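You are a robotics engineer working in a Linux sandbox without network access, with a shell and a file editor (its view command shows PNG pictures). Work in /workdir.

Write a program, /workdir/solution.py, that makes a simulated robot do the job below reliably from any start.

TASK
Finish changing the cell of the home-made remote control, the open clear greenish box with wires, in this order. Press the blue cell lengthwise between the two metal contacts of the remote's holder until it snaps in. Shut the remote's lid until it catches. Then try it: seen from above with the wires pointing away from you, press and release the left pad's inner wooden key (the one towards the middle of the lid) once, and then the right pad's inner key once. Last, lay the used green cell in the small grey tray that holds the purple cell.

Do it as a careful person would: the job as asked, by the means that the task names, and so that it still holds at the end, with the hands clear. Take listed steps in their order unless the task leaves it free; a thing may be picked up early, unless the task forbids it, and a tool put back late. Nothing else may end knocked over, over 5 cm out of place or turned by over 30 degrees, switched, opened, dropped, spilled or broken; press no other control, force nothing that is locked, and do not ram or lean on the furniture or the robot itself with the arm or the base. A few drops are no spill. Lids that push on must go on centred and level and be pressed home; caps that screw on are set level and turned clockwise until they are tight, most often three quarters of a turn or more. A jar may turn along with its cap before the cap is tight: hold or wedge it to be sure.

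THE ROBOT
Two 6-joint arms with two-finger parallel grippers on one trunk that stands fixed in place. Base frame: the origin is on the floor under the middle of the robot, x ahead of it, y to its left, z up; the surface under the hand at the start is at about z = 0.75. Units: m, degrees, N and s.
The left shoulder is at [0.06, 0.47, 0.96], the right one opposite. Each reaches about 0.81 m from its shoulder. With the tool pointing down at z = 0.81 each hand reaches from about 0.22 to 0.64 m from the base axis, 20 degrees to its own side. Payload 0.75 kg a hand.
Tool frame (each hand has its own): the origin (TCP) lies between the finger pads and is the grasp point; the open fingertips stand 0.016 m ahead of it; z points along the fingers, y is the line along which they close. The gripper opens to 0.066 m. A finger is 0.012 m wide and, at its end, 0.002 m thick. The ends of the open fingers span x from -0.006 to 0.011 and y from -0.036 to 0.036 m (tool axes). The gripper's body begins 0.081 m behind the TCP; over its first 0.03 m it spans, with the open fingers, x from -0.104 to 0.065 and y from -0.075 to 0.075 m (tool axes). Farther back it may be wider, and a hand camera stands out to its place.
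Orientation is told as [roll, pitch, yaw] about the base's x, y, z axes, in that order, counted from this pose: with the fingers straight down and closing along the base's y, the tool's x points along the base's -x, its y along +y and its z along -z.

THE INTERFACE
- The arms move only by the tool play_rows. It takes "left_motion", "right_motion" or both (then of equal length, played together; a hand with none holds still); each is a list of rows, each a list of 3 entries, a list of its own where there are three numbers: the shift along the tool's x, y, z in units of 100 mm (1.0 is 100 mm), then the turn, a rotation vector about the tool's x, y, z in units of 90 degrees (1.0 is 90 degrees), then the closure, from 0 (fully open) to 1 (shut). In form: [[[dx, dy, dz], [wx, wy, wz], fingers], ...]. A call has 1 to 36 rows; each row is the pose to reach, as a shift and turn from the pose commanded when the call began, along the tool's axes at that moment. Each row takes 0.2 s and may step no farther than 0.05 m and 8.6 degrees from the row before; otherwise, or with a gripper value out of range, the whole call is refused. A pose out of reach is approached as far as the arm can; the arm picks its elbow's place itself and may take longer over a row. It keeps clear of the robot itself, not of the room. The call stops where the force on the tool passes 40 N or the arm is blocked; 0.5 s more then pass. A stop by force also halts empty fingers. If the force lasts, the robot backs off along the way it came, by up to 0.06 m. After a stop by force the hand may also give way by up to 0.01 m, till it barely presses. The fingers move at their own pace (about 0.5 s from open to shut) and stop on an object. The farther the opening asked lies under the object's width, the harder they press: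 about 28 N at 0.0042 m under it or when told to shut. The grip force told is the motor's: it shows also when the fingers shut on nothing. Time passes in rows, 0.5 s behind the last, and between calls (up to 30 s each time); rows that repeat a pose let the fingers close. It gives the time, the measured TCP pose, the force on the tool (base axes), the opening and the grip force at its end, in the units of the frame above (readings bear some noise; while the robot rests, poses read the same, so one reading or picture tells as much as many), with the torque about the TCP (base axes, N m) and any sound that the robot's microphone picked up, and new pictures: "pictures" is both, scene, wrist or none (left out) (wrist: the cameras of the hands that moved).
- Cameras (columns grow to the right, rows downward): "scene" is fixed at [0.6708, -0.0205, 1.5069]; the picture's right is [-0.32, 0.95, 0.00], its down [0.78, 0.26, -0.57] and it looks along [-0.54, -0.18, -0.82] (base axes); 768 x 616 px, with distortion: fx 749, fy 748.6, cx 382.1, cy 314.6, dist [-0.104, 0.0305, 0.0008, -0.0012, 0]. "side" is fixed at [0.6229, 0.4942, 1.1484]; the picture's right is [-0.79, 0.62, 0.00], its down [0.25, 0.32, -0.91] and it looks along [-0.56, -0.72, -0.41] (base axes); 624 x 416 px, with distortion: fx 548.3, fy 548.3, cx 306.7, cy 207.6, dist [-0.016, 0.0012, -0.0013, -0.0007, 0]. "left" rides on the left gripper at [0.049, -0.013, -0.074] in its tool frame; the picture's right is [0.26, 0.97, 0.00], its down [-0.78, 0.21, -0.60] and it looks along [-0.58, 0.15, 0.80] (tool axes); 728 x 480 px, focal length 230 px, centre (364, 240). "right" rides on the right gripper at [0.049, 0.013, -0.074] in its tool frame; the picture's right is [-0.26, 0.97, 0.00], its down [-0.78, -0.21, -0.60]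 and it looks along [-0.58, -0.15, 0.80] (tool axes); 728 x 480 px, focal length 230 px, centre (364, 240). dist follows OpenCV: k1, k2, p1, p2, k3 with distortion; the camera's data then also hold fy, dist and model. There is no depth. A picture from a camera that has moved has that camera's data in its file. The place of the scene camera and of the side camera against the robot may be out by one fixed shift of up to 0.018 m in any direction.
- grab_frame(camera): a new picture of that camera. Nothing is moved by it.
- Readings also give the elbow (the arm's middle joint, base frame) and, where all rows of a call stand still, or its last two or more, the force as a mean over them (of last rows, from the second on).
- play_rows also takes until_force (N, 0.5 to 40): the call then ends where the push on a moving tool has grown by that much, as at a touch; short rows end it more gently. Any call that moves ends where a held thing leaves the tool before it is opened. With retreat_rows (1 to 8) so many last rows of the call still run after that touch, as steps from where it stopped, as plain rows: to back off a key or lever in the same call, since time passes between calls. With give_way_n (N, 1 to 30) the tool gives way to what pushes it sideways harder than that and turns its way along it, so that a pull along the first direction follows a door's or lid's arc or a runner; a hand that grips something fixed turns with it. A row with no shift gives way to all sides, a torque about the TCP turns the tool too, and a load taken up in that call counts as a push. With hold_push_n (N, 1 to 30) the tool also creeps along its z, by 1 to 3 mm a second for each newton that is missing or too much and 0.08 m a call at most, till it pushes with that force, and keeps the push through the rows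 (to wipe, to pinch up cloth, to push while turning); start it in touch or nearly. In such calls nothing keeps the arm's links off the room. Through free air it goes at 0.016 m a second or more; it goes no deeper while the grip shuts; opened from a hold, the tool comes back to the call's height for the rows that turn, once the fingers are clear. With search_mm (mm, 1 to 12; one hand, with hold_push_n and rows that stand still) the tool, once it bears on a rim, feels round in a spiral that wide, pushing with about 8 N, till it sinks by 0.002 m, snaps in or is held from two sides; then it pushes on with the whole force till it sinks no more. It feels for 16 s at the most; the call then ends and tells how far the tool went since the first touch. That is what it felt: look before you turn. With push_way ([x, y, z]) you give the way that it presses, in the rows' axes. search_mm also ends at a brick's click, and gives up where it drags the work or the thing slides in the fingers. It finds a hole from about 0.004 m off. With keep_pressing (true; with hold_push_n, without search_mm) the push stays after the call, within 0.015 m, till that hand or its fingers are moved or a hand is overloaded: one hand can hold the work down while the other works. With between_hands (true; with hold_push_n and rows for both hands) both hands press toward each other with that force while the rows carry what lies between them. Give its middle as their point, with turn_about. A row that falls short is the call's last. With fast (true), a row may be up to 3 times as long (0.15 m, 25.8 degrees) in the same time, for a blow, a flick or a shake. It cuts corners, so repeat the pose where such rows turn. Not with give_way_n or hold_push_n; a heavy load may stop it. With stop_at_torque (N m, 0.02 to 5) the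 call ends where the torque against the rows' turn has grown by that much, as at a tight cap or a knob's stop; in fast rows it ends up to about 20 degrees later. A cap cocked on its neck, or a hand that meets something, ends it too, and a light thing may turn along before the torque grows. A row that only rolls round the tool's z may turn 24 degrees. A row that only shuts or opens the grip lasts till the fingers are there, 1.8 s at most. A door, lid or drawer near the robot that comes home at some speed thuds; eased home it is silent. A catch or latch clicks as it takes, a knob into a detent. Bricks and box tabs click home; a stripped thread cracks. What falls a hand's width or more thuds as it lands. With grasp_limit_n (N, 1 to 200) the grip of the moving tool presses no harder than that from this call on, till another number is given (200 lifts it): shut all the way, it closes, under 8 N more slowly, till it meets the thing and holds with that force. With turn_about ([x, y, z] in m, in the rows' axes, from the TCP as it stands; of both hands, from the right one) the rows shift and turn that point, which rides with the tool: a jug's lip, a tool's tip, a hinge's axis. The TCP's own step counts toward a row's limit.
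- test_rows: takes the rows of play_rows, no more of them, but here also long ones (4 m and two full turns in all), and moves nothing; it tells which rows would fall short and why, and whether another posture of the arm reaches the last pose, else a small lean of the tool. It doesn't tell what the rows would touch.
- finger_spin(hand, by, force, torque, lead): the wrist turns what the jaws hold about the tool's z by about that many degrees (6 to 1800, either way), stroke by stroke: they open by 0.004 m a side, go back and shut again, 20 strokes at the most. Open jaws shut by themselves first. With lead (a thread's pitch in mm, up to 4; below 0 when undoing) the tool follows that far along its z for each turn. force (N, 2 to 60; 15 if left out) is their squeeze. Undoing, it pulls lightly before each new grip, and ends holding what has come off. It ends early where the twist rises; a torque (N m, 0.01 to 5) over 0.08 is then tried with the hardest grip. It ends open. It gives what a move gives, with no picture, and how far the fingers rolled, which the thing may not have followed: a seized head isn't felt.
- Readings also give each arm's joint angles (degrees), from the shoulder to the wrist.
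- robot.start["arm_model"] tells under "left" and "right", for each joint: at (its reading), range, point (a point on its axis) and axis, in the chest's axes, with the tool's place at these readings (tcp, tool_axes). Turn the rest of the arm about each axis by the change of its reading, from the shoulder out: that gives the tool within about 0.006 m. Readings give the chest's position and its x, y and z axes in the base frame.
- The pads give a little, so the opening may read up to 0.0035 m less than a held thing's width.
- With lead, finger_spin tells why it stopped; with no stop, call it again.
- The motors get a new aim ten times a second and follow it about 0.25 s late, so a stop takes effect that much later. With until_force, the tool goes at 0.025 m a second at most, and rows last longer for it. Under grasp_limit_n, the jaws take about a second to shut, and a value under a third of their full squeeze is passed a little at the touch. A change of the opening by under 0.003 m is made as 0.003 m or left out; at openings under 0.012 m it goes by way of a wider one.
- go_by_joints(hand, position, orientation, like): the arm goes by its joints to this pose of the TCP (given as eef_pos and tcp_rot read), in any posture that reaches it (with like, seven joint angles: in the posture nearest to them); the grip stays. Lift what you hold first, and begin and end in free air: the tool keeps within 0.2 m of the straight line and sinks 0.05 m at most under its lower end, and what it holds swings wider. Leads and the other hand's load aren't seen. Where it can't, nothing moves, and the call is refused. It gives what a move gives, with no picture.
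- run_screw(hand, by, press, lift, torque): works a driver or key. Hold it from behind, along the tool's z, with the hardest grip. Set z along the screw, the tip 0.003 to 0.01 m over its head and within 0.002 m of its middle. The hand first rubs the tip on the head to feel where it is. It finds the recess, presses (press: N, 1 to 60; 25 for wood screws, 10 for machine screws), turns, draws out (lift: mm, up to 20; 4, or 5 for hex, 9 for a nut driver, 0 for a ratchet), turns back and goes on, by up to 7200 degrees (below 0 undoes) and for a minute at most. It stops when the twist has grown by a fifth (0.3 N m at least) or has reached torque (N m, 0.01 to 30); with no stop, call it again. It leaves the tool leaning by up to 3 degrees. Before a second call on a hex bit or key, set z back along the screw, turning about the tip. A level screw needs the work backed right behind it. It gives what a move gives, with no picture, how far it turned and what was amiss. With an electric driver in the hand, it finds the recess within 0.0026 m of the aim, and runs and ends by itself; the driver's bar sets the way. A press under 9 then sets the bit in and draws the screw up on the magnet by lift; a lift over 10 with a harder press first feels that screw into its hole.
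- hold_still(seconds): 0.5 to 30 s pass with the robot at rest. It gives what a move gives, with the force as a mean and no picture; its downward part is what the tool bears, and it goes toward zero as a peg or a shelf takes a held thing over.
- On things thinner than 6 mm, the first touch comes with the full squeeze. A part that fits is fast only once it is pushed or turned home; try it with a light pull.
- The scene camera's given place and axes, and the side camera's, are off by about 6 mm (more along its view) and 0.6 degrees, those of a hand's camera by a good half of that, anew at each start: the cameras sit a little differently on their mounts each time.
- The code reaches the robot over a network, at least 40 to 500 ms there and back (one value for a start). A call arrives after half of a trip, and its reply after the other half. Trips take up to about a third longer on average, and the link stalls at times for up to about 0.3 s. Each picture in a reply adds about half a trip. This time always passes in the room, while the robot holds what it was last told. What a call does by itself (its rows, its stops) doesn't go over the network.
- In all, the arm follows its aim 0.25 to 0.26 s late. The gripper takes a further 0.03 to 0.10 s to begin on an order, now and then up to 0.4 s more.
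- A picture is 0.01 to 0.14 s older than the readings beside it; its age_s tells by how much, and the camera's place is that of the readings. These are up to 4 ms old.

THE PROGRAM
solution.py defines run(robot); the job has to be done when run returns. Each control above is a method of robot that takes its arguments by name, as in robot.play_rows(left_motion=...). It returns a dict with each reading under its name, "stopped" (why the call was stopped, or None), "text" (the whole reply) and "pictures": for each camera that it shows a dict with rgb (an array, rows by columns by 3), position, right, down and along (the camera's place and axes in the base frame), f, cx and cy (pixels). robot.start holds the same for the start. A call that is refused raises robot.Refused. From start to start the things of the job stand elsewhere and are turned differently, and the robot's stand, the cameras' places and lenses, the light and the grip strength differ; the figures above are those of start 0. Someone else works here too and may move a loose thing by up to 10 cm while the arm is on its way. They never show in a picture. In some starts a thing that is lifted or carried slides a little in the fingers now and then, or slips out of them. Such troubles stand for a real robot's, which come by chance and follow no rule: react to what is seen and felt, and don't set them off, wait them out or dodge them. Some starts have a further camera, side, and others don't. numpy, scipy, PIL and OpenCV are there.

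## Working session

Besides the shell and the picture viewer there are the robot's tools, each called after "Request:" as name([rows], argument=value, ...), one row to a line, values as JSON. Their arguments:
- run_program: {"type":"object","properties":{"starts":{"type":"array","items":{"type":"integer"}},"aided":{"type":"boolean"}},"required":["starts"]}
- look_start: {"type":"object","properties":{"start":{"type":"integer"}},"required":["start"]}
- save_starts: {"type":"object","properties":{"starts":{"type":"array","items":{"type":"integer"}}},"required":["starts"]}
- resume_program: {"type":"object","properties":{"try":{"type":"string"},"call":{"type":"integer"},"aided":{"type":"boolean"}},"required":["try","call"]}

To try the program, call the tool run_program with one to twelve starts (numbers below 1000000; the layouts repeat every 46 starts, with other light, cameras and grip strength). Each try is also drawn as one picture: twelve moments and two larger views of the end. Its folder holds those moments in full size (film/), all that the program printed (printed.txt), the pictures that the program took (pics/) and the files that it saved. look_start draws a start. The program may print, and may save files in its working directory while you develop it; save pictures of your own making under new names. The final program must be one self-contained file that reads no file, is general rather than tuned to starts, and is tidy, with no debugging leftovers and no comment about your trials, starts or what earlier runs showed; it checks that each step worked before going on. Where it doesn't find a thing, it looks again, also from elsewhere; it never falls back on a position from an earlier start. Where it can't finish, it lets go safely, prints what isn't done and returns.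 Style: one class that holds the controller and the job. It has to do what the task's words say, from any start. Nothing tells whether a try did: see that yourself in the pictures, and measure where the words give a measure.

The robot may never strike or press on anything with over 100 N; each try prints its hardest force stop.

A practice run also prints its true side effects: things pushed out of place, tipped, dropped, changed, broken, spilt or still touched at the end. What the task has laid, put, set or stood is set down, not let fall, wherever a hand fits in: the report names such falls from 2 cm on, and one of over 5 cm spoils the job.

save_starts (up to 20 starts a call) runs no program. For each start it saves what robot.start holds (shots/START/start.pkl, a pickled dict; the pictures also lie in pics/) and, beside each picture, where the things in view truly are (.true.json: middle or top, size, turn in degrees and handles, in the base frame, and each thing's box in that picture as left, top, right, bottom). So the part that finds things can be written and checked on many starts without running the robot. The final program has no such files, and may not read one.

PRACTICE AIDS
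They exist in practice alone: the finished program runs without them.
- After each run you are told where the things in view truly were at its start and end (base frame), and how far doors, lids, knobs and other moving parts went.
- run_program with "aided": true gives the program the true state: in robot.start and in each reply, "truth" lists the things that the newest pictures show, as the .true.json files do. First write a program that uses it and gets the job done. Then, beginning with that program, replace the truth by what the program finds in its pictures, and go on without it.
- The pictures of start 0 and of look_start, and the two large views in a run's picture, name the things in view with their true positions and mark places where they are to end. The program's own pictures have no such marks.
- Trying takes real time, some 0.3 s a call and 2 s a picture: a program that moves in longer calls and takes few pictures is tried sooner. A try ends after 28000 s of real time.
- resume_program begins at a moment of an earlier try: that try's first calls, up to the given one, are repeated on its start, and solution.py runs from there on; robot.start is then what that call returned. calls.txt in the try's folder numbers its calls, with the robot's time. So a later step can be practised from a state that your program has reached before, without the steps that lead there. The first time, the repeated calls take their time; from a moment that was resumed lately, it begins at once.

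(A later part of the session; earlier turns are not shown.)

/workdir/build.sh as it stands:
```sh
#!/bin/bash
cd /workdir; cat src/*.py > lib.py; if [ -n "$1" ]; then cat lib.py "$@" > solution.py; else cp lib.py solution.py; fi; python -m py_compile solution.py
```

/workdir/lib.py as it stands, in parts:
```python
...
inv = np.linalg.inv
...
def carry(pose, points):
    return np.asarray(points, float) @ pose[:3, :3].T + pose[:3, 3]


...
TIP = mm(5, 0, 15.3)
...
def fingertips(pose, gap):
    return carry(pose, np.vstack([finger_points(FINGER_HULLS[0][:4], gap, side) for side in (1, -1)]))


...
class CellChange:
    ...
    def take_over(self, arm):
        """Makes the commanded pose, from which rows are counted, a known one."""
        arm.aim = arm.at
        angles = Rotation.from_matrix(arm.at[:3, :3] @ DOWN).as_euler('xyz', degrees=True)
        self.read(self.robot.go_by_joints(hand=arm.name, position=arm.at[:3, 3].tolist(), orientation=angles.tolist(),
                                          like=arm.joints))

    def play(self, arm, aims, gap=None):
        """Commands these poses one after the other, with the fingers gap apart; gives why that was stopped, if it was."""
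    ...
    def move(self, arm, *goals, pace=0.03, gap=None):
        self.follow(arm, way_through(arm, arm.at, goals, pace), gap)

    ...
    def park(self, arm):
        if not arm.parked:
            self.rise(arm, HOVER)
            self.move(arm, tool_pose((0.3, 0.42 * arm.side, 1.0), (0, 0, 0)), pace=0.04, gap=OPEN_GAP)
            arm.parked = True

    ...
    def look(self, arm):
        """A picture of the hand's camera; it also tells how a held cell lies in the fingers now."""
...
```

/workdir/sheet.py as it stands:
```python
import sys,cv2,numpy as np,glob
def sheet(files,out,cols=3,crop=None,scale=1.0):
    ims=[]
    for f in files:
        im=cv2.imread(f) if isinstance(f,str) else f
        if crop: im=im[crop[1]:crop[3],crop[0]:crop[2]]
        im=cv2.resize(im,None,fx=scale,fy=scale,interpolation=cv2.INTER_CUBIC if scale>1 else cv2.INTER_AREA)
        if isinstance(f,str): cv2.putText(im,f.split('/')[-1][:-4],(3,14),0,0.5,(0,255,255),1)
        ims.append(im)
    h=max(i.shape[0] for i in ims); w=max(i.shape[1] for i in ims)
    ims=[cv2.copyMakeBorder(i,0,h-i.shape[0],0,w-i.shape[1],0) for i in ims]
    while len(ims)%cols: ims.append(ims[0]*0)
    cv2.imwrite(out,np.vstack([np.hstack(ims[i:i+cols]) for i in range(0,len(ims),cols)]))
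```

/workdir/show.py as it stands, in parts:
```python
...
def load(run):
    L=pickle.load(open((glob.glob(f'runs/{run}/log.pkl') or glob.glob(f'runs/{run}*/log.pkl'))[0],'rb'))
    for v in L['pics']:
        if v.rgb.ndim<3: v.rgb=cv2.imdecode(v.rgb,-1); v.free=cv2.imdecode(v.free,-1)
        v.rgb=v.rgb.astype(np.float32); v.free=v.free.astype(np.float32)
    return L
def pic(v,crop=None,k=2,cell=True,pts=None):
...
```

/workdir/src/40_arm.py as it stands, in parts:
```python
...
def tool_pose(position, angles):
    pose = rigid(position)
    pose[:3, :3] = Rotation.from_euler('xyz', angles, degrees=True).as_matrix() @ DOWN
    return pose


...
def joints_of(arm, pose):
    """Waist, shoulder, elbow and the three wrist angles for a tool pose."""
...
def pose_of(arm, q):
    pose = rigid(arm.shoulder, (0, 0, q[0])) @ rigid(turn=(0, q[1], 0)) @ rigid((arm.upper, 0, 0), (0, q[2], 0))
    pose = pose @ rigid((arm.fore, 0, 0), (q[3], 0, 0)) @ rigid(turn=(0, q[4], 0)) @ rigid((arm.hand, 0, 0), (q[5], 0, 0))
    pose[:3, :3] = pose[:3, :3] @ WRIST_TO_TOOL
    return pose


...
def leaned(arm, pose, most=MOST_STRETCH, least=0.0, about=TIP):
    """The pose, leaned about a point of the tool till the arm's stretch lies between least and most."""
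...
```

Request:
run_program(starts=[28,1,31,6], aided=true)

```text
start 28: the program ran to its end; ended at 267 s after 198 calls; force stops 0; side effects: none; picture: runs/017_start28/film.png
truly, at the start (base frame, m): remote control middle [0.599, 0.108, 0.76], turned -125.0 degrees; remote control lid middle [0.549, 0.144, 0.792], turned to 120.2 degrees (shut 0.0, open 125.0); left pad inner key middle [0.553, 0.163, 0.795], slid to -0.0 (shut 0.0, open 0.002); right pad inner key middle [0.529, 0.13, 0.797], slid to -0.0 (shut 0.0, open 0.002); lithium cell middle [0.343, 0.08, 0.757], turned -52.0 degrees; cell tray top [0.44, 0.15, 0.753], turned -90.0 degrees; lithium cell middle [0.4, -0.12, 0.757], turned -90.0 degrees; craft stick offcut middle [0.475, 0.352, 0.751], turned 10.0 degrees; left pad forward key middle [0.555, 0.178, 0.808], slid to -0.0 (shut 0.0, open 0.002); craft stick middle [0.54, 0.316, 0.751], turned -82.0 degrees; craft stick middle [0.547, 0.262, 0.751], turned -80.0 degrees; craft stick middle [0.554, 0.289, 0.751], turned -87.0 degrees; left pad outer key middle [0.568, 0.186, 0.797], slid to -0.0 (shut 0.0, open 0.002); craft stick middle [0.54, 0.235, 0.751], turned -87.0 degrees; right pad forward key middle [0.516, 0.123, 0.809], slid to -0.0 (shut 0.0, open 0.002); lithium cell middle [0.464, 0.15, 0.761], turned -89.0 degrees
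truly, at the end (base frame, m): remote control middle [0.608, 0.111, 0.76], turned -125.0 degrees; remote control lid middle [0.607, 0.112, 0.77], turned to -0.0 degrees (shut 0.0, open 125.0); left pad inner key middle [0.623, 0.123, 0.775], slid to -0.0 (shut 0.0, open 0.002); right pad inner key middle [0.601, 0.089, 0.775], slid to -0.0 (shut 0.0, open 0.002); lithium cell middle [0.441, 0.149, 0.761], turned -91.0 degrees; cell tray top [0.44, 0.15, 0.753], turned -90.0 degrees; craft stick offcut middle [0.475, 0.352, 0.751], turned 10.0 degrees; spare motor middle [0.49, -0.46, 0.758], turned -110.0 degrees; spare motor middle [0.485, -0.36, 0.758], turned -30.0 degrees; craft stick offcut middle [0.475, 0.55, 0.751], turned -18.0 degrees; solder coil middle [0.54, -0.39, 0.754], turned -90.0 degrees; cardboard plate middle [0.55, 0.44, 0.751], turned -86.0 degrees; craft stick middle [0.54, 0.316, 0.751], turned -82.0 degrees; pliers middle [0.504, -0.632, 0.756], turned -78.0 degrees; craft stick middle [0.554, 0.289, 0.751], turned -87.0 degrees; craft stick middle [0.547, 0.262, 0.751], turned -80.0 degrees
truly, parts that move: remote control lid turns from 0 (shut) to 125 (open) degrees: 120.2 at the start, -0 to 125 on the way, -0 at the end; left pad inner key slides from 0 (shut) to 2 (open) mm: -0 at the start, -0 to -0 on the way, -0 at the end; right pad inner key slides from 0 (shut) to 2 (open) mm: -0 at the start, -0 to -0 on the way, -0 at the end; left pad forward key slides from 0 (shut) to 2 (open) mm: -0 at the start, -0 to -0 on the way, -0 at the end; left pad outer key slides from 0 (shut) to 2 (open) mm: -0 at the start, -0 to -0 on the way, -0 at the end; right pad forward key slides from 0 (shut) to 2 (open) mm: -0 at the start, -0 to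 -0 on the way, -0 at the end; right pad outer key slides from 0 (shut) to 2 (open) mm: -0 at the start, -0 to -0 on the way, -0 at the end; right pad reverse key slides from 0 (shut) to 2 (open) mm: -0 at the start, -0 to -0 on the way, -0 at the end
Setback: the green cell is not where it was.
The job is done.

start 1: the program ran to its end; ended at 520 s after 227 calls; force stops 0; side effects: remote was dropped, not set down; picture: runs/017_start1/film.png
truly, at the start (base frame, m): remote control middle [0.603, 0.1, 0.76], turned -55.0 degrees; remote control lid middle [0.552, 0.066, 0.792], turned to 120.2 degrees (shut 0.0, open 125.0); left pad inner key middle [0.536, 0.076, 0.795], slid to -0.0 (shut 0.0, open 0.002); right pad inner key middle [0.559, 0.043, 0.797], slid to -0.0 (shut 0.0, open 0.002); lithium cell middle [0.371, 0.071, 0.757], turned 175.0 degrees; cell tray top [0.44, 0.15, 0.753], turned -90.0 degrees; craft stick offcut middle [0.475, 0.352, 0.751], turned 10.0 degrees; lithium cell middle [0.464, 0.15, 0.761], turned -89.0 degrees; cell tray middle [0.44, 0.15, 0.757], turned -90.0 degrees; lithium cell middle [0.4, -0.12, 0.757], turned -90.0 degrees; left pad outer key middle [0.52, 0.099, 0.797], slid to -0.0 (shut 0.0, open 0.002); craft stick middle [0.54, 0.316, 0.751], turned -82.0 degrees; craft stick middle [0.54, 0.235, 0.751], turned -87.0 degrees; craft stick middle [0.547, 0.262, 0.751], turned -80.0 degrees; left pad forward key middle [0.522, 0.083, 0.808], slid to -0.0 (shut 0.0, open 0.002); craft stick middle [0.554, 0.289, 0.751], turned -87.0 degrees
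truly, at the end (base frame, m): remote control middle [0.504, 0.14, 0.77], turned 173.0 degrees; remote control lid middle [0.518, 0.203, 0.798], turned to 125.0 degrees (shut 0.0, open 125.0); left pad inner key middle [0.536, 0.209, 0.797], slid to -0.0 (shut 0.0, open 0.002); right pad inner key middle [0.497, 0.215, 0.806], slid to -0.0 (shut 0.0, open 0.002); lithium cell middle [0.371, 0.071, 0.757], turned 175.0 degrees; cell tray top [0.44, 0.147, 0.753], turned -90.0 degrees; wire snippet middle [0.465, -0.419, 0.751], turned -20.0 degrees; spare motor middle [0.49, -0.46, 0.758], turned -110.0 degrees; spare motor middle [0.485, -0.36, 0.758], turned -30.0 degrees; far gear motor flag middle [0.449, 0.274, 0.755], turned to 0.0 degrees (shut 0.0, open 360.0); far gear motor middle [0.433, 0.258, 0.755], turned 137.0 degrees; right pad forward key middle [0.488, 0.224, 0.82], slid to -0.0 (shut 0.0, open 0.002); right pad outer key middle [0.473, 0.217, 0.811], slid to -0.0 (shut 0.0, open 0.002); craft stick offcut middle [0.475, 0.55, 0.751], turned -18.0 degrees; craft stick offcut middle [0.511, 0.363, 0.751], turned 11.0 degrees; wire snippet middle [0.51, -0.329, 0.751], turned -70.0 degrees
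truly, parts that move: remote control lid turns from 0 (shut) to 125 (open) degrees: 120.2 at the start, 120.2 to 125 on the way, 125 at the end; left pad inner key slides from 0 (shut) to 2 (open) mm: -0 at the start, -0 to -0 on the way, -0 at the end; right pad inner key slides from 0 (shut) to 2 (open) mm: -0 at the start, -0 to -0 on the way, -0 at the end; left pad outer key slides from 0 (shut) to 2 (open) mm: -0 at the start, -0 to -0 on the way, -0 at the end; left pad forward key slides from 0 (shut) to 2 (open) mm: -0 at the start, -0 to -0 on the way, -0 at the end; right pad forward key slides from 0 (shut) to 2 (open) mm: -0 at the start, -0 to -0 on the way, -0 at the end; right pad reverse key slides from 0 (shut) to 2 (open) mm: -0 at the start, -0 to -0 on the way, -0 at the end; left pad reverse key slides from 0 (shut) to 2 (open) mm: -0 at the start, -0 to -0 on the way, -0 at the end
Setback: the remote is not where it was.
Setback: the remote is not where it was.
Setback: the remote is not where it was.
Setback: the remote is not where it was.
Setback: the blue cell lies askew on the holder.
Setback: the hand did not settle at the blue cell.
Not done: press the blue cell into the holder; shut the lid; press the left pad's inner key; press the right pad's inner key; lay the green cell in the tray.

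start 31: the program ran to its end; ended at 442 s after 272 calls; force stops 0; side effects: none; picture: runs/017_start31/film.png
truly, at the start (base frame, m): remote control middle [0.465, -0.027, 0.76], turned 110.0 degrees; remote control lid middle [0.523, -0.007, 0.792], turned to 121.1 degrees (shut 0.0, open 125.0); left pad inner key middle [0.537, -0.02, 0.795], slid to -0.0 (shut 0.0, open 0.002); right pad inner key middle [0.523, 0.018, 0.796], slid to -0.0 (shut 0.0, open 0.002); lithium cell middle [0.302, 0.051, 0.757], turned -80.0 degrees; cell tray top [0.39, 0.1, 0.753], turned -90.0 degrees; lithium cell middle [0.414, 0.1, 0.761], turned -89.0 degrees; cell tray middle [0.39, 0.1, 0.757], turned -90.0 degrees; right pad forward key middle [0.526, 0.032, 0.808], slid to -0.0 (shut 0.0, open 0.002); right pad outer key middle [0.514, 0.041, 0.796], slid to -0.0 (shut 0.0, open 0.002); near small motor flag middle [0.41, -0.007, 0.759], turned to 2.7 degrees (shut 0.0, open 360.0); near small motor middle [0.411, -0.011, 0.76], turned 16.0 degrees; lithium cell middle [0.35, -0.17, 0.757], turned -90.0 degrees; blue and red wire middle [0.313, -0.027, 0.753]; far gear motor middle [0.359, -0.032, 0.755], turned -81.0 degrees; green and black wire middle [0.312, -0.029, 0.753]
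truly, at the end (base frame, m): remote control middle [0.466, -0.093, 0.76], turned 98.0 degrees; remote control lid middle [0.468, -0.094, 0.772], turned to 2.4 degrees (shut 0.0, open 125.0); left pad inner key middle [0.464, -0.112, 0.777], slid to -0.0 (shut 0.0, open 0.002); right pad inner key middle [0.457, -0.072, 0.777], slid to -0.0 (shut 0.0, open 0.002); lithium cell middle [0.387, 0.102, 0.761], turned -89.0 degrees; cell tray top [0.384, 0.099, 0.753], turned -90.0 degrees; spare motor middle [0.435, -0.41, 0.758], turned -30.0 degrees; spare motor middle [0.44, -0.51, 0.758], turned -110.0 degrees; craft stick offcut middle [0.425, 0.302, 0.751], turned 10.0 degrees; wire snippet middle [0.46, -0.38, 0.751], turned -70.0 degrees; solder coil middle [0.49, -0.44, 0.754], turned -90.0 degrees; cardboard plate middle [0.5, 0.39, 0.751], turned -86.0 degrees; craft stick middle [0.49, 0.266, 0.751], turned -82.0 degrees; craft stick middle [0.504, 0.239, 0.751], turned -87.0 degrees; brass tip cleaner middle [0.575, -0.415, 0.761], turned -90.0 degrees; craft stick middle [0.497, 0.212, 0.751], turned -80.0 degrees
truly, parts that move: remote control lid turns from 0 (shut) to 125 (open) degrees: 121.1 at the start, 2.4 to 125 on the way, 2.4 at the end; left pad inner key slides from 0 (shut) to 2 (open) mm: -0 at the start, -0 to -0 on the way, -0 at the end; right pad inner key slides from 0 (shut) to 2 (open) mm: -0 at the start, -0 to -0 on the way, -0 at the end; right pad forward key slides from 0 (shut) to 2 (open) mm: -0 at the start, -0 to -0 on the way, -0 at the end; right pad outer key slides from 0 (shut) to 2 (open) mm: -0 at the start, -0 to -0 on the way, -0 at the end; near small motor flag turns from 0 (shut) to 360 (open) degrees: 2.7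 at the start, -67978.7 to 2.8 on the way, -67978.7 at the end; far gear motor flag turns from 0 (shut) to 360 (open) degrees: -0 at the start, -0 to -0 on the way, -0 at the end; far small motor flag turns from 0 (shut) to 360 (open) degrees: -0 at the start, -0.3 to 19445.9 on the way, 19445.9 at the end
Setback: the blue cell did not go between the contacts.
The job is done.

start 6: the program ran to its end; ended at 522 s after 340 calls; force stops 6, the hardest at 40 N; side effects: none; picture: runs/017_start6/film.png
truly, at the start (base frame, m): remote control middle [0.567, 0.044, 0.76], turned -4.0 degrees; remote control lid middle [0.562, -0.017, 0.792], turned to 120.2 degrees (shut 0.0, open 125.0); left pad inner key middle [0.544, -0.024, 0.795], slid to -0.0 (shut 0.0, open 0.002); right pad inner key middle [0.584, -0.027, 0.797], slid to -0.0 (shut 0.0, open 0.002); lithium cell middle [0.299, 0.008, 0.757], turned -3.0 degrees; cell tray top [0.39, 0.1, 0.753], turned -90.0 degrees; lithium cell middle [0.35, -0.17, 0.757], turned -90.0 degrees; left pad forward key middle [0.53, -0.03, 0.808], slid to -0.0 (shut 0.0, open 0.002); left pad outer key middle [0.516, -0.022, 0.797], slid to -0.0 (shut 0.0, open 0.002); craft stick offcut middle [0.425, 0.302, 0.751], turned 10.0 degrees; lithium cell middle [0.414, 0.1, 0.761], turned -89.0 degrees; craft stick middle [0.49, 0.185, 0.751], turned -87.0 degrees; craft stick middle [0.497, 0.212, 0.751], turned -80.0 degrees; craft stick middle [0.49, 0.266, 0.751], turned -82.0 degrees; cell tray middle [0.39, 0.1, 0.757], turned -90.0 degrees; craft stick middle [0.504, 0.239, 0.751], turned -87.0 degrees
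truly, at the end (base frame, m): remote control middle [0.545, 0.074, 0.76], turned -12.0 degrees; remote control lid middle [0.544, 0.073, 0.77], turned to -0.0 degrees (shut 0.0, open 125.0); left pad inner key middle [0.528, 0.083, 0.775], slid to -0.0 (shut 0.0, open 0.002); right pad inner key middle [0.568, 0.076, 0.775], slid to -0.0 (shut 0.0, open 0.002); lithium cell middle [0.39, 0.099, 0.761], turned -90.0 degrees; cell tray top [0.39, 0.1, 0.753], turned -90.0 degrees; spare motor middle [0.435, -0.41, 0.758], turned -30.0 degrees; craft stick offcut middle [0.425, 0.5, 0.751], turned -18.0 degrees; spare motor middle [0.44, -0.51, 0.758], turned -110.0 degrees; craft stick offcut middle [0.425, 0.302, 0.751], turned 10.0 degrees; solder coil middle [0.49, -0.44, 0.754], turned -90.0 degrees; cardboard plate middle [0.5, 0.39, 0.751], turned -86.0 degrees; craft stick middle [0.49, 0.266, 0.751], turned -82.0 degrees; cardboard plate middle [0.5, 0.57, 0.751], turned -97.0 degrees; brass tip cleaner middle [0.575, -0.415, 0.761], turned -90.0 degrees; craft stick middle [0.504, 0.239, 0.751], turned -87.0 degrees
truly, parts that move: remote control lid turns from 0 (shut) to 125 (open) degrees: 120.2 at the start, -0 to 125 on the way, -0 at the end; left pad inner key slides from 0 (shut) to 2 (open) mm: -0 at the start, -0 to -0 on the way, -0 at the end; right pad inner key slides from 0 (shut) to 2 (open) mm: -0 at the start, -0 to -0 on the way, -0 at the end; left pad forward key slides from 0 (shut) to 2 (open) mm: -0 at the start, -0 to -0 on the way, -0 at the end; left pad outer key slides from 0 (shut) to 2 (open) mm: -0 at the start, -0 to -0 on the way, -0 at the end; left pad reverse key slides from 0 (shut) to 2 (open) mm: -0 at the start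, -0 to -0 on the way, -0 at the end; right pad forward key slides from 0 (shut) to 2 (open) mm: -0 at the start, -0 to -0 on the way, -0 at the end; test button slides from 0 (shut) to 2 (open) mm: -0 at the start, -0 to -0 on the way, -0 at the end
Setback: the blue cell did not snap in.
Setback: the left arm was stopped (stopped in row 7 (left hand): the force on the tool passed its limit at 40 N (the readings are from after the stop); the commanded pose is now the measured one).
Setback: the left arm was stopped (stopped in row 5 (left hand): the force on the tool passed its limit at 40 N (the readings are from after the stop); the commanded pose is now the measured one).
Setback: the left arm was stopped (stopped in row 3 (left hand): the force on the tool passed its limit at 40 N (the readings are from after the stop); the commanded pose is now the measured one).
Setback: the left arm was stopped (stopped in row 4 (left hand): the force on the tool passed its limit at 40 N (the readings are from after the stop); the commanded pose is now the measured one).
Setback: the left arm was stopped (stopped in row 3 (left hand): the force on the tool passed its limit at 40 N (the readings are from after the stop); the commanded pose is now the measured one).
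The job is done.
```

```bash
cd /workdir; awk '/put (left|right) remote/{p=1} /raise_lid/{p=0} p' runs/017_start1/log.txt | grep -v "stops so far" | cut -c1-190 | head -48
```

```text
put left remote t=65/44
     move left 67.1 1 err [ 0.1  1.7 -7.4] str 0.921 lean 28
     move left 69.4 6 err [ 2.  -1.   1.3] str 0.804 lean 28
     move left 72.1 6 err [1.5 0.6 1.9] str 0.710 lean 28
     move left 74.9 6 err [0.8 0.1 0.6] str 0.706 lean 29
     move left 77.5 6 err [-1.1  0.4  1.3] str 0.804 lean 29
     move left 80.1 6 err [-1.2  0.4  0.1] str 0.910 lean 29
     move left 82.1 3 err [-1.6  0.2 -2.8] str 0.931 lean 30
   18 left remote [0.84] 0.1s d[-2.3 -2.8 -0.8] tip[ 1.6  1.  36. ] cell[-3.   1.4 38.1] [ 0.8 10.3] true[-2.5  1.7 37. ] lid 120 rc [603 100] -55
     move left 84.4 4 err [ 4.6 -0.5  3.6] str 0.928 lean 28
   19 left remote [0.8] 0.1s d[0.8 0.2 0.6] tip[  8.2 -19.3  32. ] cell[  3.9 -19.   33.7] [0.6 9.8] true[  4.  -18.7  33. ] lid 120 rc [603 100] -55
     move left 86.3 2 err [ 0.8  0.7 -0.4] str 0.942 lean 26
   20 left remote [0.79] 0.1s d[-0.1 -0.1 -0.1] tip[  6.1 -21.6  20.7] cell[  1.8 -21.2  22.8] [0.1 6.9] true[  1.5 -20.6  22. ] lid 120 rc [603 100] -55
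     move left 87.9 1 err [ 9.1 -1.7  8.2] str 0.939 lean 26
   21 left remote [0.79] 0.1s d[-0.3  0.1  0.1] tip[ 13.9 -15.9  24.5] cell[  9.5 -15.5  26.5] [0.3 8.5] true[  9.1 -14.9  26. ] lid 120 rc [603 100] -55
     move left 90.0 2 err [-0.6  1.9 -5.6] str 0.932 lean 28
     move left 91.4 1 err [ 1.9  0.8 -1.1] str 0.937 lean 28
   22 left remote [0.83] 0.1s d[-0.   0.6 -0.6] tip[ 4.9  0.6 38.5] cell[ 0.4  1.  40.6] [0.6 8.7] true[ 0.6  0.8 40. ] lid 120 rc [603 101] -55
     move left 93.5 3 err [ 1.9 -0.8 -0.8] str 0.937 lean 26
   23 left remote [0.8] 0.1s d[ 0.3 -0.1  0.5] tip[  6.3 -21.4  27.5] cell[  1.9 -21.   29.7] [-0.   7.5] true[  2.3 -21.1  29. ] lid 120 rc [603 101] -55
     move left 95.1 1 err [ 2.5 -1.4  2.5] str 0.937 lean 26
   24 left remote [0.79] 0.1s d[ 0.1 -0.2  0.1] tip[  8.7 -21.3  23.4] cell[  4.3 -20.9  25.7] [-0.1  7.7] true[  4.5 -21.5  25. ] lid 120 rc [603 101] -55
     move left 96.8 1 err [ 2.2 -0.8  2.7] str 0.938 lean 27
   25 left remote [0.78] 0.1s d[0.  0.  0.1] tip[  8.9 -21.4  18.8] cell[  4.5 -21.   21. ] [0.  7.2] true[  4.5 -21.5  20. ] lid 120 rc [603 101] -55
     move left 98.5 1 err [ 1.1 -1.7  1.6] str 0.938 lean 27
   26 left remote [0.78] 0.1s d[-0.2 -0.  -0.1] tip[  9.  -23.   17.5] cell[  4.5 -22.6  19.7] [-0.3  7.9] true[  4.7 -22.9  19. ] lid 120 rc [603 101] -55
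     move left 102.1 11 err [ 2.5 -4.8  2.1] str 0.937 lean 23
   27 left remote [0.77] 0.1s d[-4.5  4.4 -0.2] tip[  4.2 -23.1  12.2] cell[  0.1 -22.7  14.2] [0.1 7.5] true[ -0.7 -22.5  14. ] lid 121 rc [599 105] -56
   EASE True
     move left 107.0 4 err [-1.1  1.8 -2.4] str 0.921 lean 23
     move left 108.5 2 err [-0.1 -0.1 -3.1] str 0.911 lean 23
   28 left remote [0.06, 0.25] 1.0s NOT FOUND
SETBACK 108.5 RuntimeError('the remote is not where it was')
recover t=108/97
inspect remote t=112/102
 survey remote t=112/102
     move left 117.4 22 err [-0.7  0.6  9.3] str 0.566 lean 0
   29 scene remote [0.41, 0.27] 1.0s NOT FOUND
   30 side remote [0.0, 0.28] 0.9s NOT FOUND
     move left 123.7 10 err [2.  0.  4.3] str 0.824 lean 0
   31 left remote [0.24, 0.4] 0.9s NOT FOUND
     move left 127.9 8 err [-1.1 -1.6  7.1] str 0.566 lean 0
   32 right remote [0.14, 0.26] 0.9s NOT FOUND
     move right 135.2 8 err [-0.7  1.4  3.1] str 0.566 lean 0
   33 left remote [0.27, 0.26] 1.0s NOT FOUND
     move right 146.5 12 err [ 0.2 -3.2 -0.9] str 0.972 lean 0
   34 right remote [0.14, 0.25] 1.0s NOT FOUND
     move right 151.1 9 err [ 0.9 -2.   4.3] str 0.566 lean 0
```

```bash
cd /workdir; awk '/put (left|right) remote/{p=1} /raise_lid/{p=0} p' runs/017_start28/log.txt | grep -v "stops so far" | cut -c1-190 | head -30;  grep -B6 -A3 SETBACK runs/017_start28/log.txt | cut -c1-170
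```

```text
put left remote t=82/61
     move left 84.1 6 err [-1.9  1.2 -2.8] str 0.929 lean 13
     move left 86.2 6 err [-0.2 -0.1 -0.2] str 0.972 lean 23
     move left 88.5 6 err [ 1.4 -1.4  6.8] str 0.981 lean 35
     move left 91.0 6 err [-0.4  0.2 -9.4] str 0.973 lean 25
     move left 92.5 2 err [-2.9  2.1 -6.4] str 0.972 lean 16
   25 left remote [0.75] 0.1s d[-0.8  1.5  0.3] tip[ 1.  -7.1 28. ] cell[ 0.4 -8.4 34. ] [-0.6  6.6] true[-0.7 -7.8 33. ] lid 120 rc [599 108] -125
     move left 94.1 3 err [ 1.5 -1.2  3.1] str 0.970 lean 11
   26 left remote [0.73] 0.1s d[ 0.1 -0.   0.1] tip[  2.4 -21.4  27.3] cell[  1.8 -22.3  33.5] [0.2 7. ] true[  0.5 -21.6  33. ] lid 120 rc [599 108] -125
     move left 95.7 2 err [-1.5  0.7 -3.9] str 0.971 lean 11
   27 left remote [0.69] 0.1s d[-0.1  0.3 -0.1] tip[  3.5 -23.   13.2] cell[  3.  -23.8  19.3] [-0.3  7.9] true[  1.6 -23.3  19. ] lid 120 rc [599 108] -125
     move left 96.8 1 err [-1.2  0.4 -0.7] str 0.969 lean 11
   28 left remote [0.7] 0.1s d[-0.1 -0.1  0.2] tip[  4.  -22.1  12. ] cell[  3.5 -22.8  18.4] [-0.2  8.2] true[  2.5 -22.7  18. ] lid 120 rc [599 108] -125
     move left 99.6 9 err [-0.7 -2.8 -1.4] str 0.970 lean 12
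   29 left remote [0.68] 0.1s d[ 3.9  5.6 -0.2] tip[  0.3 -20.1  11.2] cell[ -0.3 -21.   16.9] [0.4 4.2] true[ -0.7 -20.   17. ] lid 121 rc [603 114] -125
   EASE True
     move left 104.3 4 err [-0.5  2.1 -1.3] str 0.960 lean 12
   30 left remote [0.79] 0.1s d[-3.4  1.8 -0.2] tip[ -9.7 -21.7  67.1] lid 125 rc [599 116] -124
   30 left blue [1.0] 0.0s d[-4.   2.1 -4.7] tip[-10.8  -0.9  54.3]
   cell_in [ -0.5 -21.6  12.5] [57.3  0.9 -1.6] true [ -0.7 -22.2  15. ] 1
   31 left remote [0.82] 0.1s d[-0.5 -0.6 -0.1] tip[-22.   28.2  68.1] lid 125 rc [599 116] -124
   measured 0.97 [ -0.1 -21.6  14.1] [57.3  1.   1.5]
press_cell 12 t=108/90
   32 left remote [0.75] 0.1s d[0.1 1.1 0.1] tip[  8.7 -23.   48. ] lid 125 rc [599 116] -124
     move left 111.0 2 err [-2.8  1.8 -3.5] str 0.961 lean 11
   33 left remote [0.72] 0.1s d[-0.1  0.6  0.1] tip[  5.1 -26.3  32.8] lid 125 rc [599 116] -124
   34 left remote [0.71] 0.1s d[-0.2  0.1  0.3] tip[  4.7 -23.6  26.6] lid 125 rc [599 116] -124
  !! 116.1 None {'heard': 'snap'}
   push 12 'snap' lean 10
   35 left remote [0.81] 0.1s d[ 0.9 -1.  -0.3] tip[ -4.6 -16.7  61.3] lid 125 rc [599 116] -125
pick green t=218/202
   plan left total 0.0 here 0.0 side -1.0 off 0 pitch 0 roll 0
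   62 left green [1.0] 0.0s d[-0.5  0.3  0.4] tip[ 2.3 -2.2 95.2]
     move left 222.0 7 err [ 2.3 -2.1  1.5] str 0.813 lean 0
   63 left green [0.98] 0.0s d[-0.5  0.7 -0.1] tip[ 3.  -0.1 46.7]
   64 left green [0.0] 0.0s NOT FOUND
SETBACK 223.7 RuntimeError('the green cell is not where it was')
recover t=224/208
inspect tray t=226/210
   65 left tray [0.83] 0.1s d[-1.2  5.4  0. ] tip[-10.9   6.5 101.2]
```

```bash
cd /workdir; python - <<'E'
from show import *
L=load('017_start1'); arm=L['arms'][0]; P=L['pics']
R=P[27].found['remote']
prev=None
for c in L['calls']:
    if 82<c['t']<109:
        at,aim,op=c['arms']['left']; q=np.degrees(joints_of(arm,at)); qa=np.degrees(joints_of(arm,aim))
        np.set_printoptions(precision=2,suppress=True)
        print('%.1f'%c['t'],c['tag'],'dq',q-prev if prev is not None else '', 'lag',q-qa,'op',op,'low %.1f'%(fingertips(inv(R)@at,op)[:,2].min()*1e3),c['r']['left_force']); prev=q
print(q)
sheet([pic(P[n],(180,40,560,330),1.35) for n in (26,27,28)],'v/a.png',3)
E
```

```text
82.1 put dq  lag [ 0.11  0.31  1.27 -0.27 -0.13  0.39] op 0.0125 low 32.7 [-18.9, 11.6, 4.4]
84.4 put dq [-2.22  0.45 -0.52  2.05  0.26 -2.93] lag [ 0.34  0.5   0.74 -0.38 -0.01  0.74] op 0.0125 low 29.3 [-13.5, 9.4, 3.6]
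86.3 put dq [-0.24  2.18 -3.08  1.71  3.25 -1.65] lag [ 0.25  0.11  1.53 -0.13 -0.71  0.43] op 0.0125 low 18.5 [-22.7, 14.7, 3.6]
87.9 put dq [ 0.31  0.53 -1.09 -1.09 -1.35  1.  ] lag [ 0.09  0.52  0.45  0.13  0.37 -0.02] op 0.0125 low 22.1 [-8.4, 4.6, 3.9]
90.0 put dq [ 0.46 -3.1   4.49 -0.43 -0.93  0.66] lag [-0.05  3.11  0.11 -0.08  0.14 -0.  ] op 0.0125 low 30.0 [25.4, -15.5, -7.0]
91.4 put dq [ 1.27  0.9  -2.72  0.03  1.23  0.97] lag [-0.    0.7   0.48 -0.04  0.05 -0.04] op 0.0125 low 35.4 [-24.0, 12.7, 2.0]
93.5 put dq [-1.85  0.93 -0.34  0.84  1.24 -1.91] lag [0.19 0.74 0.15 0.17 0.14 0.19] op 0.0125 low 25.0 [-20.0, 12.9, 2.6]
95.1 put dq [-0.02  0.46  0.09 -0.54 -1.05  0.42] lag [ 0.27  0.74  0.24 -0.06  0.74  0.08] op 0.0125 low 21.0 [-15.7, 10.2, 5.1]
96.8 put dq [-0.04  0.47  0.01 -0.12 -0.46  0.16] lag [0.26 0.72 0.25 0.13 0.84 0.22] op 0.0125 low 16.3 [-17.5, 12.4, 5.0]
98.5 put dq [-0.06  0.    0.24 -0.32 -0.21  0.4 ] lag [ 0.16  0.75  0.48  0.06 -0.05  0.15] op 0.0125 low 15.3 [-11.2, 5.6, 2.5]
102.1 ease dq [-0.13  0.13 -0.37  2.77  3.16 -2.33] lag [-0.04  0.88  0.11 -0.19 -0.17  0.11] op 0.0125 low 10.0 [-11.8, 7.3, 2.2]
105.0 put dq [-0.01 -0.   -0.11  0.17  0.16 -0.06] lag [-0.05  0.88  0.   -0.02 -0.01  0.06] op 0.0177 low 10.2 [-10.6, 5.7, -0.3]
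107.0 put dq [ 1.03 -7.    6.76 -0.26  0.83  1.12] lag [ 0.01  2.9   0.42 -0.02 -0.15  0.28] op 0.0177 low 44.9 [21.8, -14.1, -7.1]
108.5  dq [ 0.74 -2.62  2.48 -0.33  0.39  0.85] lag [-0.02  3.19  0.28 -0.14 -0.41  0.34] op 0.018 low 57.7 [21.2, -13.3, -8.6]
[ -30.03  -29.05   48.88  -16.91   52.51 -145.71]
```

View /workdir/v/a.png

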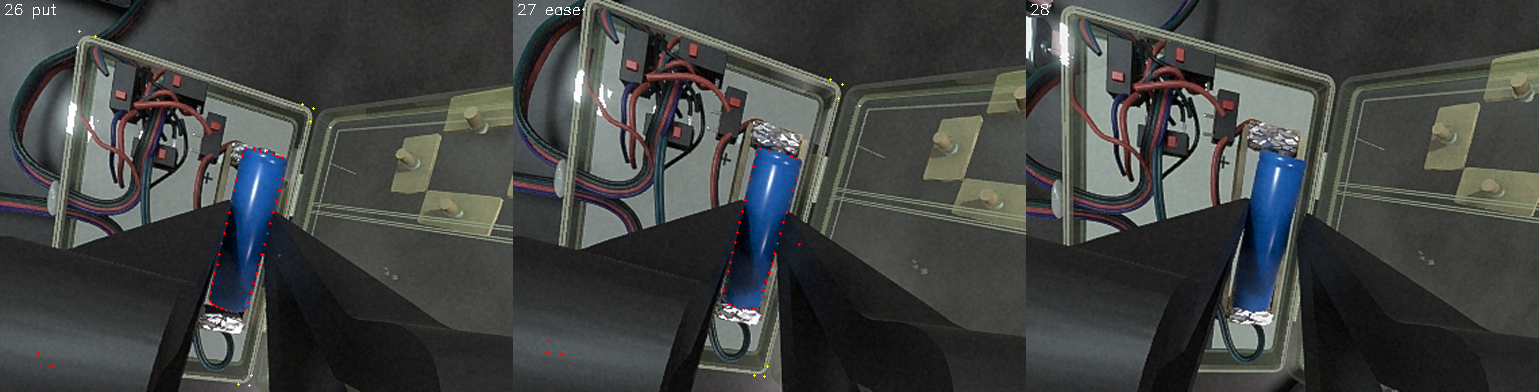

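```bash
cd /workdir; cat > x3.py <<'E'
def main(J):
    np.set_printoptions(precision=2,suppress=True)
    for a in J.arms: J.take_over(a)
    arm=J.arms[0]; J.park(J.arms[1])
    def rep(tag):
        print(tag,'t %.1f'%J.t,'lag',np.degrees(joints_of(arm,arm.at)-joints_of(arm,arm.aim)),'tip',np.round(carry(arm.at,TIP)*1e3,1),file=J.f,flush=True)
    J.move(arm,leaned(arm,tool_pose((0.56,0.2,0.93),(0,0,0)),.94,.94)); rep('start')
    for k in range(2): J.play(arm,[arm.aim]*2); rep(' still')
    for dq,n in (((0,2,-4,0,3,0),2),((0,-2,4,0,-3,0),2),((0,2,-4,0,3,0),8),((0,1,0,0,0,0),1),((1,.5,0,2,2,2),1),((-1,.5,0,-2,-2,-2),1),((0,-3,0,0,0,0),2),((0,3,0,0,0,0),2)):
        q=joints_of(arm,arm.aim)
        J.play(arm,[pose_of(arm,q+np.radians(dq)*s) for s in [*(np.arange(1,n+1)/n),1]]); rep(str(dq)+str(n))
        J.look(arm); rep(' pic  ')
        for k in range(2): J.play(arm,[arm.aim]*2); rep(' still')
        J.robot.hold_still(seconds=2); J.play(arm,[arm.aim]); rep(' hold ')
E
./build.sh dbg.py x3.py
```

```text
(no output)
```

Request:
run_program(starts=[1], aided=true)

```text
start 1: the program ran to its end; ended at 74 s after 54 calls; force stops 0; side effects: none; picture: runs/018_start1/film.png
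truly, at the start (base frame, m): remote control middle [0.603, 0.1, 0.76], turned -55.0 degrees; remote control lid middle [0.552, 0.066, 0.792], turned to 120.2 degrees (shut 0.0, open 125.0); left pad inner key middle [0.536, 0.076, 0.795], slid to -0.0 (shut 0.0, open 0.002); right pad inner key middle [0.559, 0.043, 0.797], slid to -0.0 (shut 0.0, open 0.002); lithium cell middle [0.371, 0.071, 0.757], turned 175.0 degrees; cell tray top [0.44, 0.15, 0.753], turned -90.0 degrees; craft stick offcut middle [0.475, 0.352, 0.751], turned 10.0 degrees; lithium cell middle [0.464, 0.15, 0.761], turned -89.0 degrees; cell tray middle [0.44, 0.15, 0.757], turned -90.0 degrees; lithium cell middle [0.4, -0.12, 0.757], turned -90.0 degrees; left pad outer key middle [0.52, 0.099, 0.797], slid to -0.0 (shut 0.0, open 0.002); craft stick middle [0.54, 0.316, 0.751], turned -82.0 degrees; craft stick middle [0.54, 0.235, 0.751], turned -87.0 degrees; craft stick middle [0.547, 0.262, 0.751], turned -80.0 degrees; left pad forward key middle [0.522, 0.083, 0.808], slid to -0.0 (shut 0.0, open 0.002); craft stick middle [0.554, 0.289, 0.751], turned -87.0 degrees
truly, at the end (base frame, m): remote control middle [0.603, 0.1, 0.76], turned -55.0 degrees; remote control lid middle [0.552, 0.066, 0.792], turned to 120.2 degrees (shut 0.0, open 125.0); left pad inner key middle [0.536, 0.076, 0.795], slid to -0.0 (shut 0.0, open 0.002); right pad inner key middle [0.559, 0.043, 0.797], slid to -0.0 (shut 0.0, open 0.002); lithium cell middle [0.371, 0.071, 0.757], turned 175.0 degrees; cell tray top [0.44, 0.15, 0.753], turned -90.0 degrees; left pad outer key middle [0.52, 0.099, 0.797], slid to -0.0 (shut 0.0, open 0.002); left pad forward key middle [0.522, 0.083, 0.808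], slid to -0.0 (shut 0.0, open 0.002); craft stick middle [0.54, 0.235, 0.751], turned -87.0 degrees; left pad reverse key middle [0.533, 0.091, 0.785], slid to -0.0 (shut 0.0, open 0.002); craft stick middle [0.547, 0.262, 0.751], turned -80.0 degrees; craft stick middle [0.554, 0.289, 0.751], turned -87.0 degrees; lithium cell middle [0.464, 0.15, 0.761], turned -89.0 degrees; craft stick middle [0.54, 0.316, 0.751], turned -82.0 degrees; bottle cap middle [0.68, 0.259, 0.76], turned -60.0 degrees; right pad forward key middle [0.56, 0.028, 0.809], slid to -0.0 (shut 0.0, open 0.002)
truly, parts that move: remote control lid turns from 0 (shut) to 125 (open) degrees: 120.2 at the start, 120.2 to 120.2 on the way, 120.2 at the end; left pad inner key slides from 0 (shut) to 2 (open) mm: -0 at the start, -0 to -0 on the way, -0 at the end; right pad inner key slides from 0 (shut) to 2 (open) mm: -0 at the start, -0 to -0 on the way, -0 at the end; left pad outer key slides from 0 (shut) to 2 (open) mm: -0 at the start, -0 to -0 on the way, -0 at the end; left pad forward key slides from 0 (shut) to 2 (open) mm: -0 at the start, -0 to -0 on the way, -0 at the end; left pad reverse key slides from 0 (shut) to 2 (open) mm: -0 at the start, -0 to -0 on the way, -0 at the end; right pad forward key slides from 0 (shut) to 2 (open) mm: -0 at the start, -0 to -0 on the way, -0 at the end; far small motor flag turns from 0 (shut) to 360 (open) degrees: 0 at the start, 0 to 0 on the way, 0 at the end
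```

```bash
cd /workdir; cat runs/018_start1/log.txt
```

```text
     move right 5.0 9 err [-1.9  2.   9.1] str 0.566 lean 0
     move left 7.4 7 err [-2.06  0.57  2.3 ] str 0.940 lean 6
start t 7.4 lag [-0.16  0.13  0.63 -0.02  0.41 -0.27] tip [552.8 200.6 917. ]
 still t 8.6 lag [-0.16  0.19  0.49 -0.02  0.48 -0.27] tip [553.  200.5 917.1]
 still t 9.8 lag [-0.16  0.22  0.43 -0.02  0.52 -0.26] tip [553.1 200.5 917.2]
(0, 2, -4, 0, 3, 0)2 t 11.1 lag [-0.16  0.19  0.85  0.05 -0.15 -0.3 ] tip [556.6 198.9 917. ]
 pic   t 11.1 lag [-0.13  0.26  0.68 -0.04  0.01 -0.26] tip [556.6 198.8 917.1]
 still t 12.8 lag [-0.14  0.23  0.75  0.04 -0.09 -0.28] tip [556.8 199.  917.1]
 still t 13.9 lag [-0.14  0.25  0.7   0.04 -0.07 -0.28] tip [556.9 199.  917.1]
 hold  t 17.7 lag [-0.14  0.37  0.49  0.04  0.02 -0.28] tip [557.2 198.8 917.1]
(0, -2, 4, 0, -3, 0)2 t 19.1 lag [-0.1   2.25  0.21  0.06  0.22 -0.27] tip [553.7 201.2 898.5]
 pic   t 19.1 lag [-0.1   2.2   0.32 -0.03  0.21 -0.27] tip [553.2 201.1 898.5]
 still t 20.7 lag [-0.09  2.21  0.27  0.06  0.21 -0.26] tip [553.6 201.3 898.6]
 still t 21.9 lag [-0.08  2.2   0.28  0.06  0.21 -0.26] tip [553.6 201.4 898.7]
 hold  t 25.7 lag [-0.07  2.13  0.32  0.06  0.24 -0.24] tip [553.5 201.6 899.1]
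(0, 2, -4, 0, 3, 0)8 t 28.3 lag [-0.06  0.51  0.62 -0.01 -0.16 -0.2 ] tip [557.5 199.3 915. ]
 pic   t 28.3 lag [-0.06  0.58  0.46 -0.01 -0.07 -0.24] tip [557.7 199.2 915.1]
 still t 29.9 lag [-0.07  0.49  0.64  0.04 -0.24 -0.21] tip [557.8 199.2 915.2]
 still t 31.1 lag [-0.08  0.53  0.56  0.04 -0.2  -0.22] tip [557.9 199.1 915.2]
 hold  t 34.8 lag [-0.08  0.6   0.43  0.04 -0.14 -0.22] tip [558.1 199.  915.2]
(0, 1, 0, 0, 0, 0)1 t 36.0 lag [-0.07  0.3   0.45  0.02 -0.19 -0.24] tip [557.6 199.2 908.2]
 pic   t 36.0 lag [-0.06  0.34  0.37  0.02 -0.09 -0.25] tip [557.6 199.4 908.2]
 still t 37.7 lag [-0.11  0.35  0.4   0.11 -0.15 -0.28] tip [557.6 199.2 907.9]
 still t 38.9 lag [-0.09  0.45  0.23  0.06  0.01 -0.26] tip [557.6 199.2 907.8]
 hold  t 42.7 lag [-0.07  0.5   0.24  0.06 -0.05 -0.24] tip [557.8 199.3 907.3]
(1, 0.5, 0, 2, 2, 2)1 t 43.9 lag [-0.08  0.33  0.24 -0.32 -0.37 -0.23] tip [559.3 216.5 903.8]
 pic   t 43.9 lag [-0.09  0.29  0.34 -0.33 -0.39 -0.28] tip [559.  216.6 903.6]
 still t 45.4 lag [-0.1   0.33  0.34 -0.23 -0.42 -0.26] tip [559.2 216.8 903.3]
 still t 46.6 lag [-0.08  0.35  0.34 -0.27 -0.35 -0.33] tip [559.  217.  903.1]
 hold  t 50.4 lag [-0.05  0.37  0.48 -0.22 -0.37 -0.31] tip [558.8 217.6 902.2]
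(-1, 0.5, 0, -2, -2, -2)1 t 51.6 lag [ 0.21  0.46  0.23 -0.04  0.57  0.5 ] tip [556.1 203.  897.8]
 pic   t 51.6 lag [ 0.21  0.39  0.35 -0.05  0.52  0.51] tip [555.9 203.1 897.9]
 still t 53.2 lag [0.17 0.43 0.28 0.01 0.46 0.46] tip [556.2 202.7 897.8]
 still t 54.4 lag [0.16 0.49 0.18 0.01 0.49 0.45] tip [556.3 202.5 897.7]
 hold  t 58.2 lag [ 0.15  0.62 -0.05 -0.08  0.55  0.55] tip [556.6 201.9 897.7]
(0, -3, 0, 0, 0, 0)2 t 59.6 lag [ 0.02  3.15 -0.16  0.05  0.51  0.02] tip [557.2 200.6 902.9]
 pic   t 59.6 lag [ 0.05  3.07 -0.14 -0.01  0.5   0.06] tip [557.2 200.7 903.6]
 still t 61.2 lag [ 0.02  3.03 -0.14  0.06  0.38  0.03] tip [557.6 200.4 904. ]
 still t 62.4 lag [ 0.03  3.04 -0.27  0.06  0.51  0.04] tip [557.7 200.5 904.6]
 hold  t 66.2 lag [-0.02  2.89 -0.33  0.07  0.49 -0.01] tip [557.9 199.9 906.4]
(0, 3, 0, 0, 0, 0)2 t 67.5 lag [ 0.01  1.   -0.58  0.08  0.66  0.09] tip [557.4 200.5 896.8]
 pic   t 67.5 lag [ 0.01  0.97 -0.53 -0.    0.65  0.06] tip [557.1 200.3 896.8]
 still t 69.3 lag [-0.    1.02 -0.58  0.08  0.64  0.08] tip [557.4 200.4 896.6]
 still t 70.5 lag [-0.01  1.04 -0.57  0.08  0.62  0.07] tip [557.4 200.3 896.4]
 hold  t 74.3 lag [-0.03  1.1  -0.6   0.08  0.58  0.06] tip [557.5 200.1 895.9]
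END 74.3 37 8
```

```bash
cd /workdir; python - <<'E'
from show import *
np.set_printoptions(precision=2,suppress=True)
for run,t0,t1 in (('017_start1',82,103),):
  L=load(run); arm=L['arms'][0]
  for c in L['calls']:
    if t0<c['t']<t1:
        at,aim,op=c['arms']['left']; q=np.degrees(joints_of(arm,at)); qa=np.degrees(joints_of(arm,aim)); r=np.array(c['r']['left_joint angles'])
        print('%.1f'%c['t'],'read',r[[1,3,5]],'mine',q[[1,2,4]],'aim',qa[[1,2,4]],'F',c['r']['left_force'],c['r']['left_torque'])
  print(c['r']['text'][:1500])
E
```

```text
82.1 read [56.5 54.1 46.1] mine [-22.37  43.05  46.01] aim [-22.68  41.78  46.14] F [-18.9, 11.6, 4.4] [0.06, 0.4, -0.16]
84.4 read [56.8 53.9 46.1] mine [-21.93  42.52  46.27] aim [-22.43  41.78  46.27] F [-13.5, 9.4, 3.6] [-0.1, -0.04, 0.05]
86.3 read [59.1 50.7 49.4] mine [-19.75  39.44  49.52] aim [-19.86  37.91  50.22] F [-22.7, 14.7, 3.6] [-0.22, -0.31, 0.12]
87.9 read [59.6 49.4 48.1] mine [-19.22  38.36  48.16] aim [-19.74  37.91  47.79] F [-8.4, 4.6, 3.9] [0.27, 0.33, -0.15]
90.0 read [56.5 54.  47.2] mine [-22.32  42.84  47.23] aim [-25.42  42.73  47.09] F [25.4, -15.5, -7.0] [0.3, 0.31, -0.15]
91.4 read [57.4 51.2 48.5] mine [-21.41  40.12  48.46] aim [-22.11  39.64  48.41] F [-24.0, 12.7, 2.0] [-0.11, -0.34, 0.2]
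93.5 read [58.2 51.2 49.5] mine [-20.48  39.78  49.7 ] aim [-21.23  39.64  49.56] F [-20.0, 12.9, 2.6] [-0.06, -0.45, 0.02]
95.1 read [58.8 51.  48.6] mine [-20.02  39.87  48.64] aim [-20.76  39.64  47.91] F [-15.7, 10.2, 5.1] [0.28, 0.32, -0.15]
96.8 read [59.3 50.9 48.2] mine [-19.55  39.88  48.18] aim [-20.27  39.64  47.34] F [-17.5, 12.4, 5.0] [0.28, 0.32, -0.15]
98.5 read [59.3 51.2 48. ] mine [-19.55  40.12  47.97] aim [-20.31  39.64  48.02] F [-11.2, 5.6, 2.5] [-0.03, -0.41, 0.12]
102.1 read [59.3 51.1 51. ] mine [-19.43  39.75  51.13] aim [-20.31  39.64  51.3 ] F [-11.8, 7.3, 2.2] [-0.38, -0.32, 0.14]
t: 520.0
left_eef_pos: [0.2963, 0.4212, 1.0052]
left_tcp_rot: [-0.4, -1.5, 0.0]
left_force: [11.7, -4.5, 0.9]
left_torque: [0.03, -0.47, 0.0]
left_opening: 0.0655
left_grip_force: 0.0
left_joint angles: [11.6, -22.3, 0.0, 122.9, 0.1, 77.9, 11.6]
left_elbow: [0.0021, 0.4821, 1.2601]
right_eef_pos: [0.2972, -0.4217, 0.9996]
right_tcp_rot: [0.0, 0.1, 0.1]
right_force: [1.2, 0.7, -0.5]
right_torque: [0.05, -0.04, -0.01]
right_opening: 0.0661
right_grip_force: 0.0
right_joint angles: [11.4, -20.8, 0.0, 122.8, 0.1, 78.2, 11.3]
right_elbow: [0.0099, -0.4799, 1.262]
left joints allow a turn about the tool's z of: [180.0, -160.0]
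chest position: [0.0001, -0.0002, 0.9599]
chest axes: [[1.0, 0.0, 0.0], [0.0, 1.0, 0.0], [0.0, 0.0, 1.0]]
```

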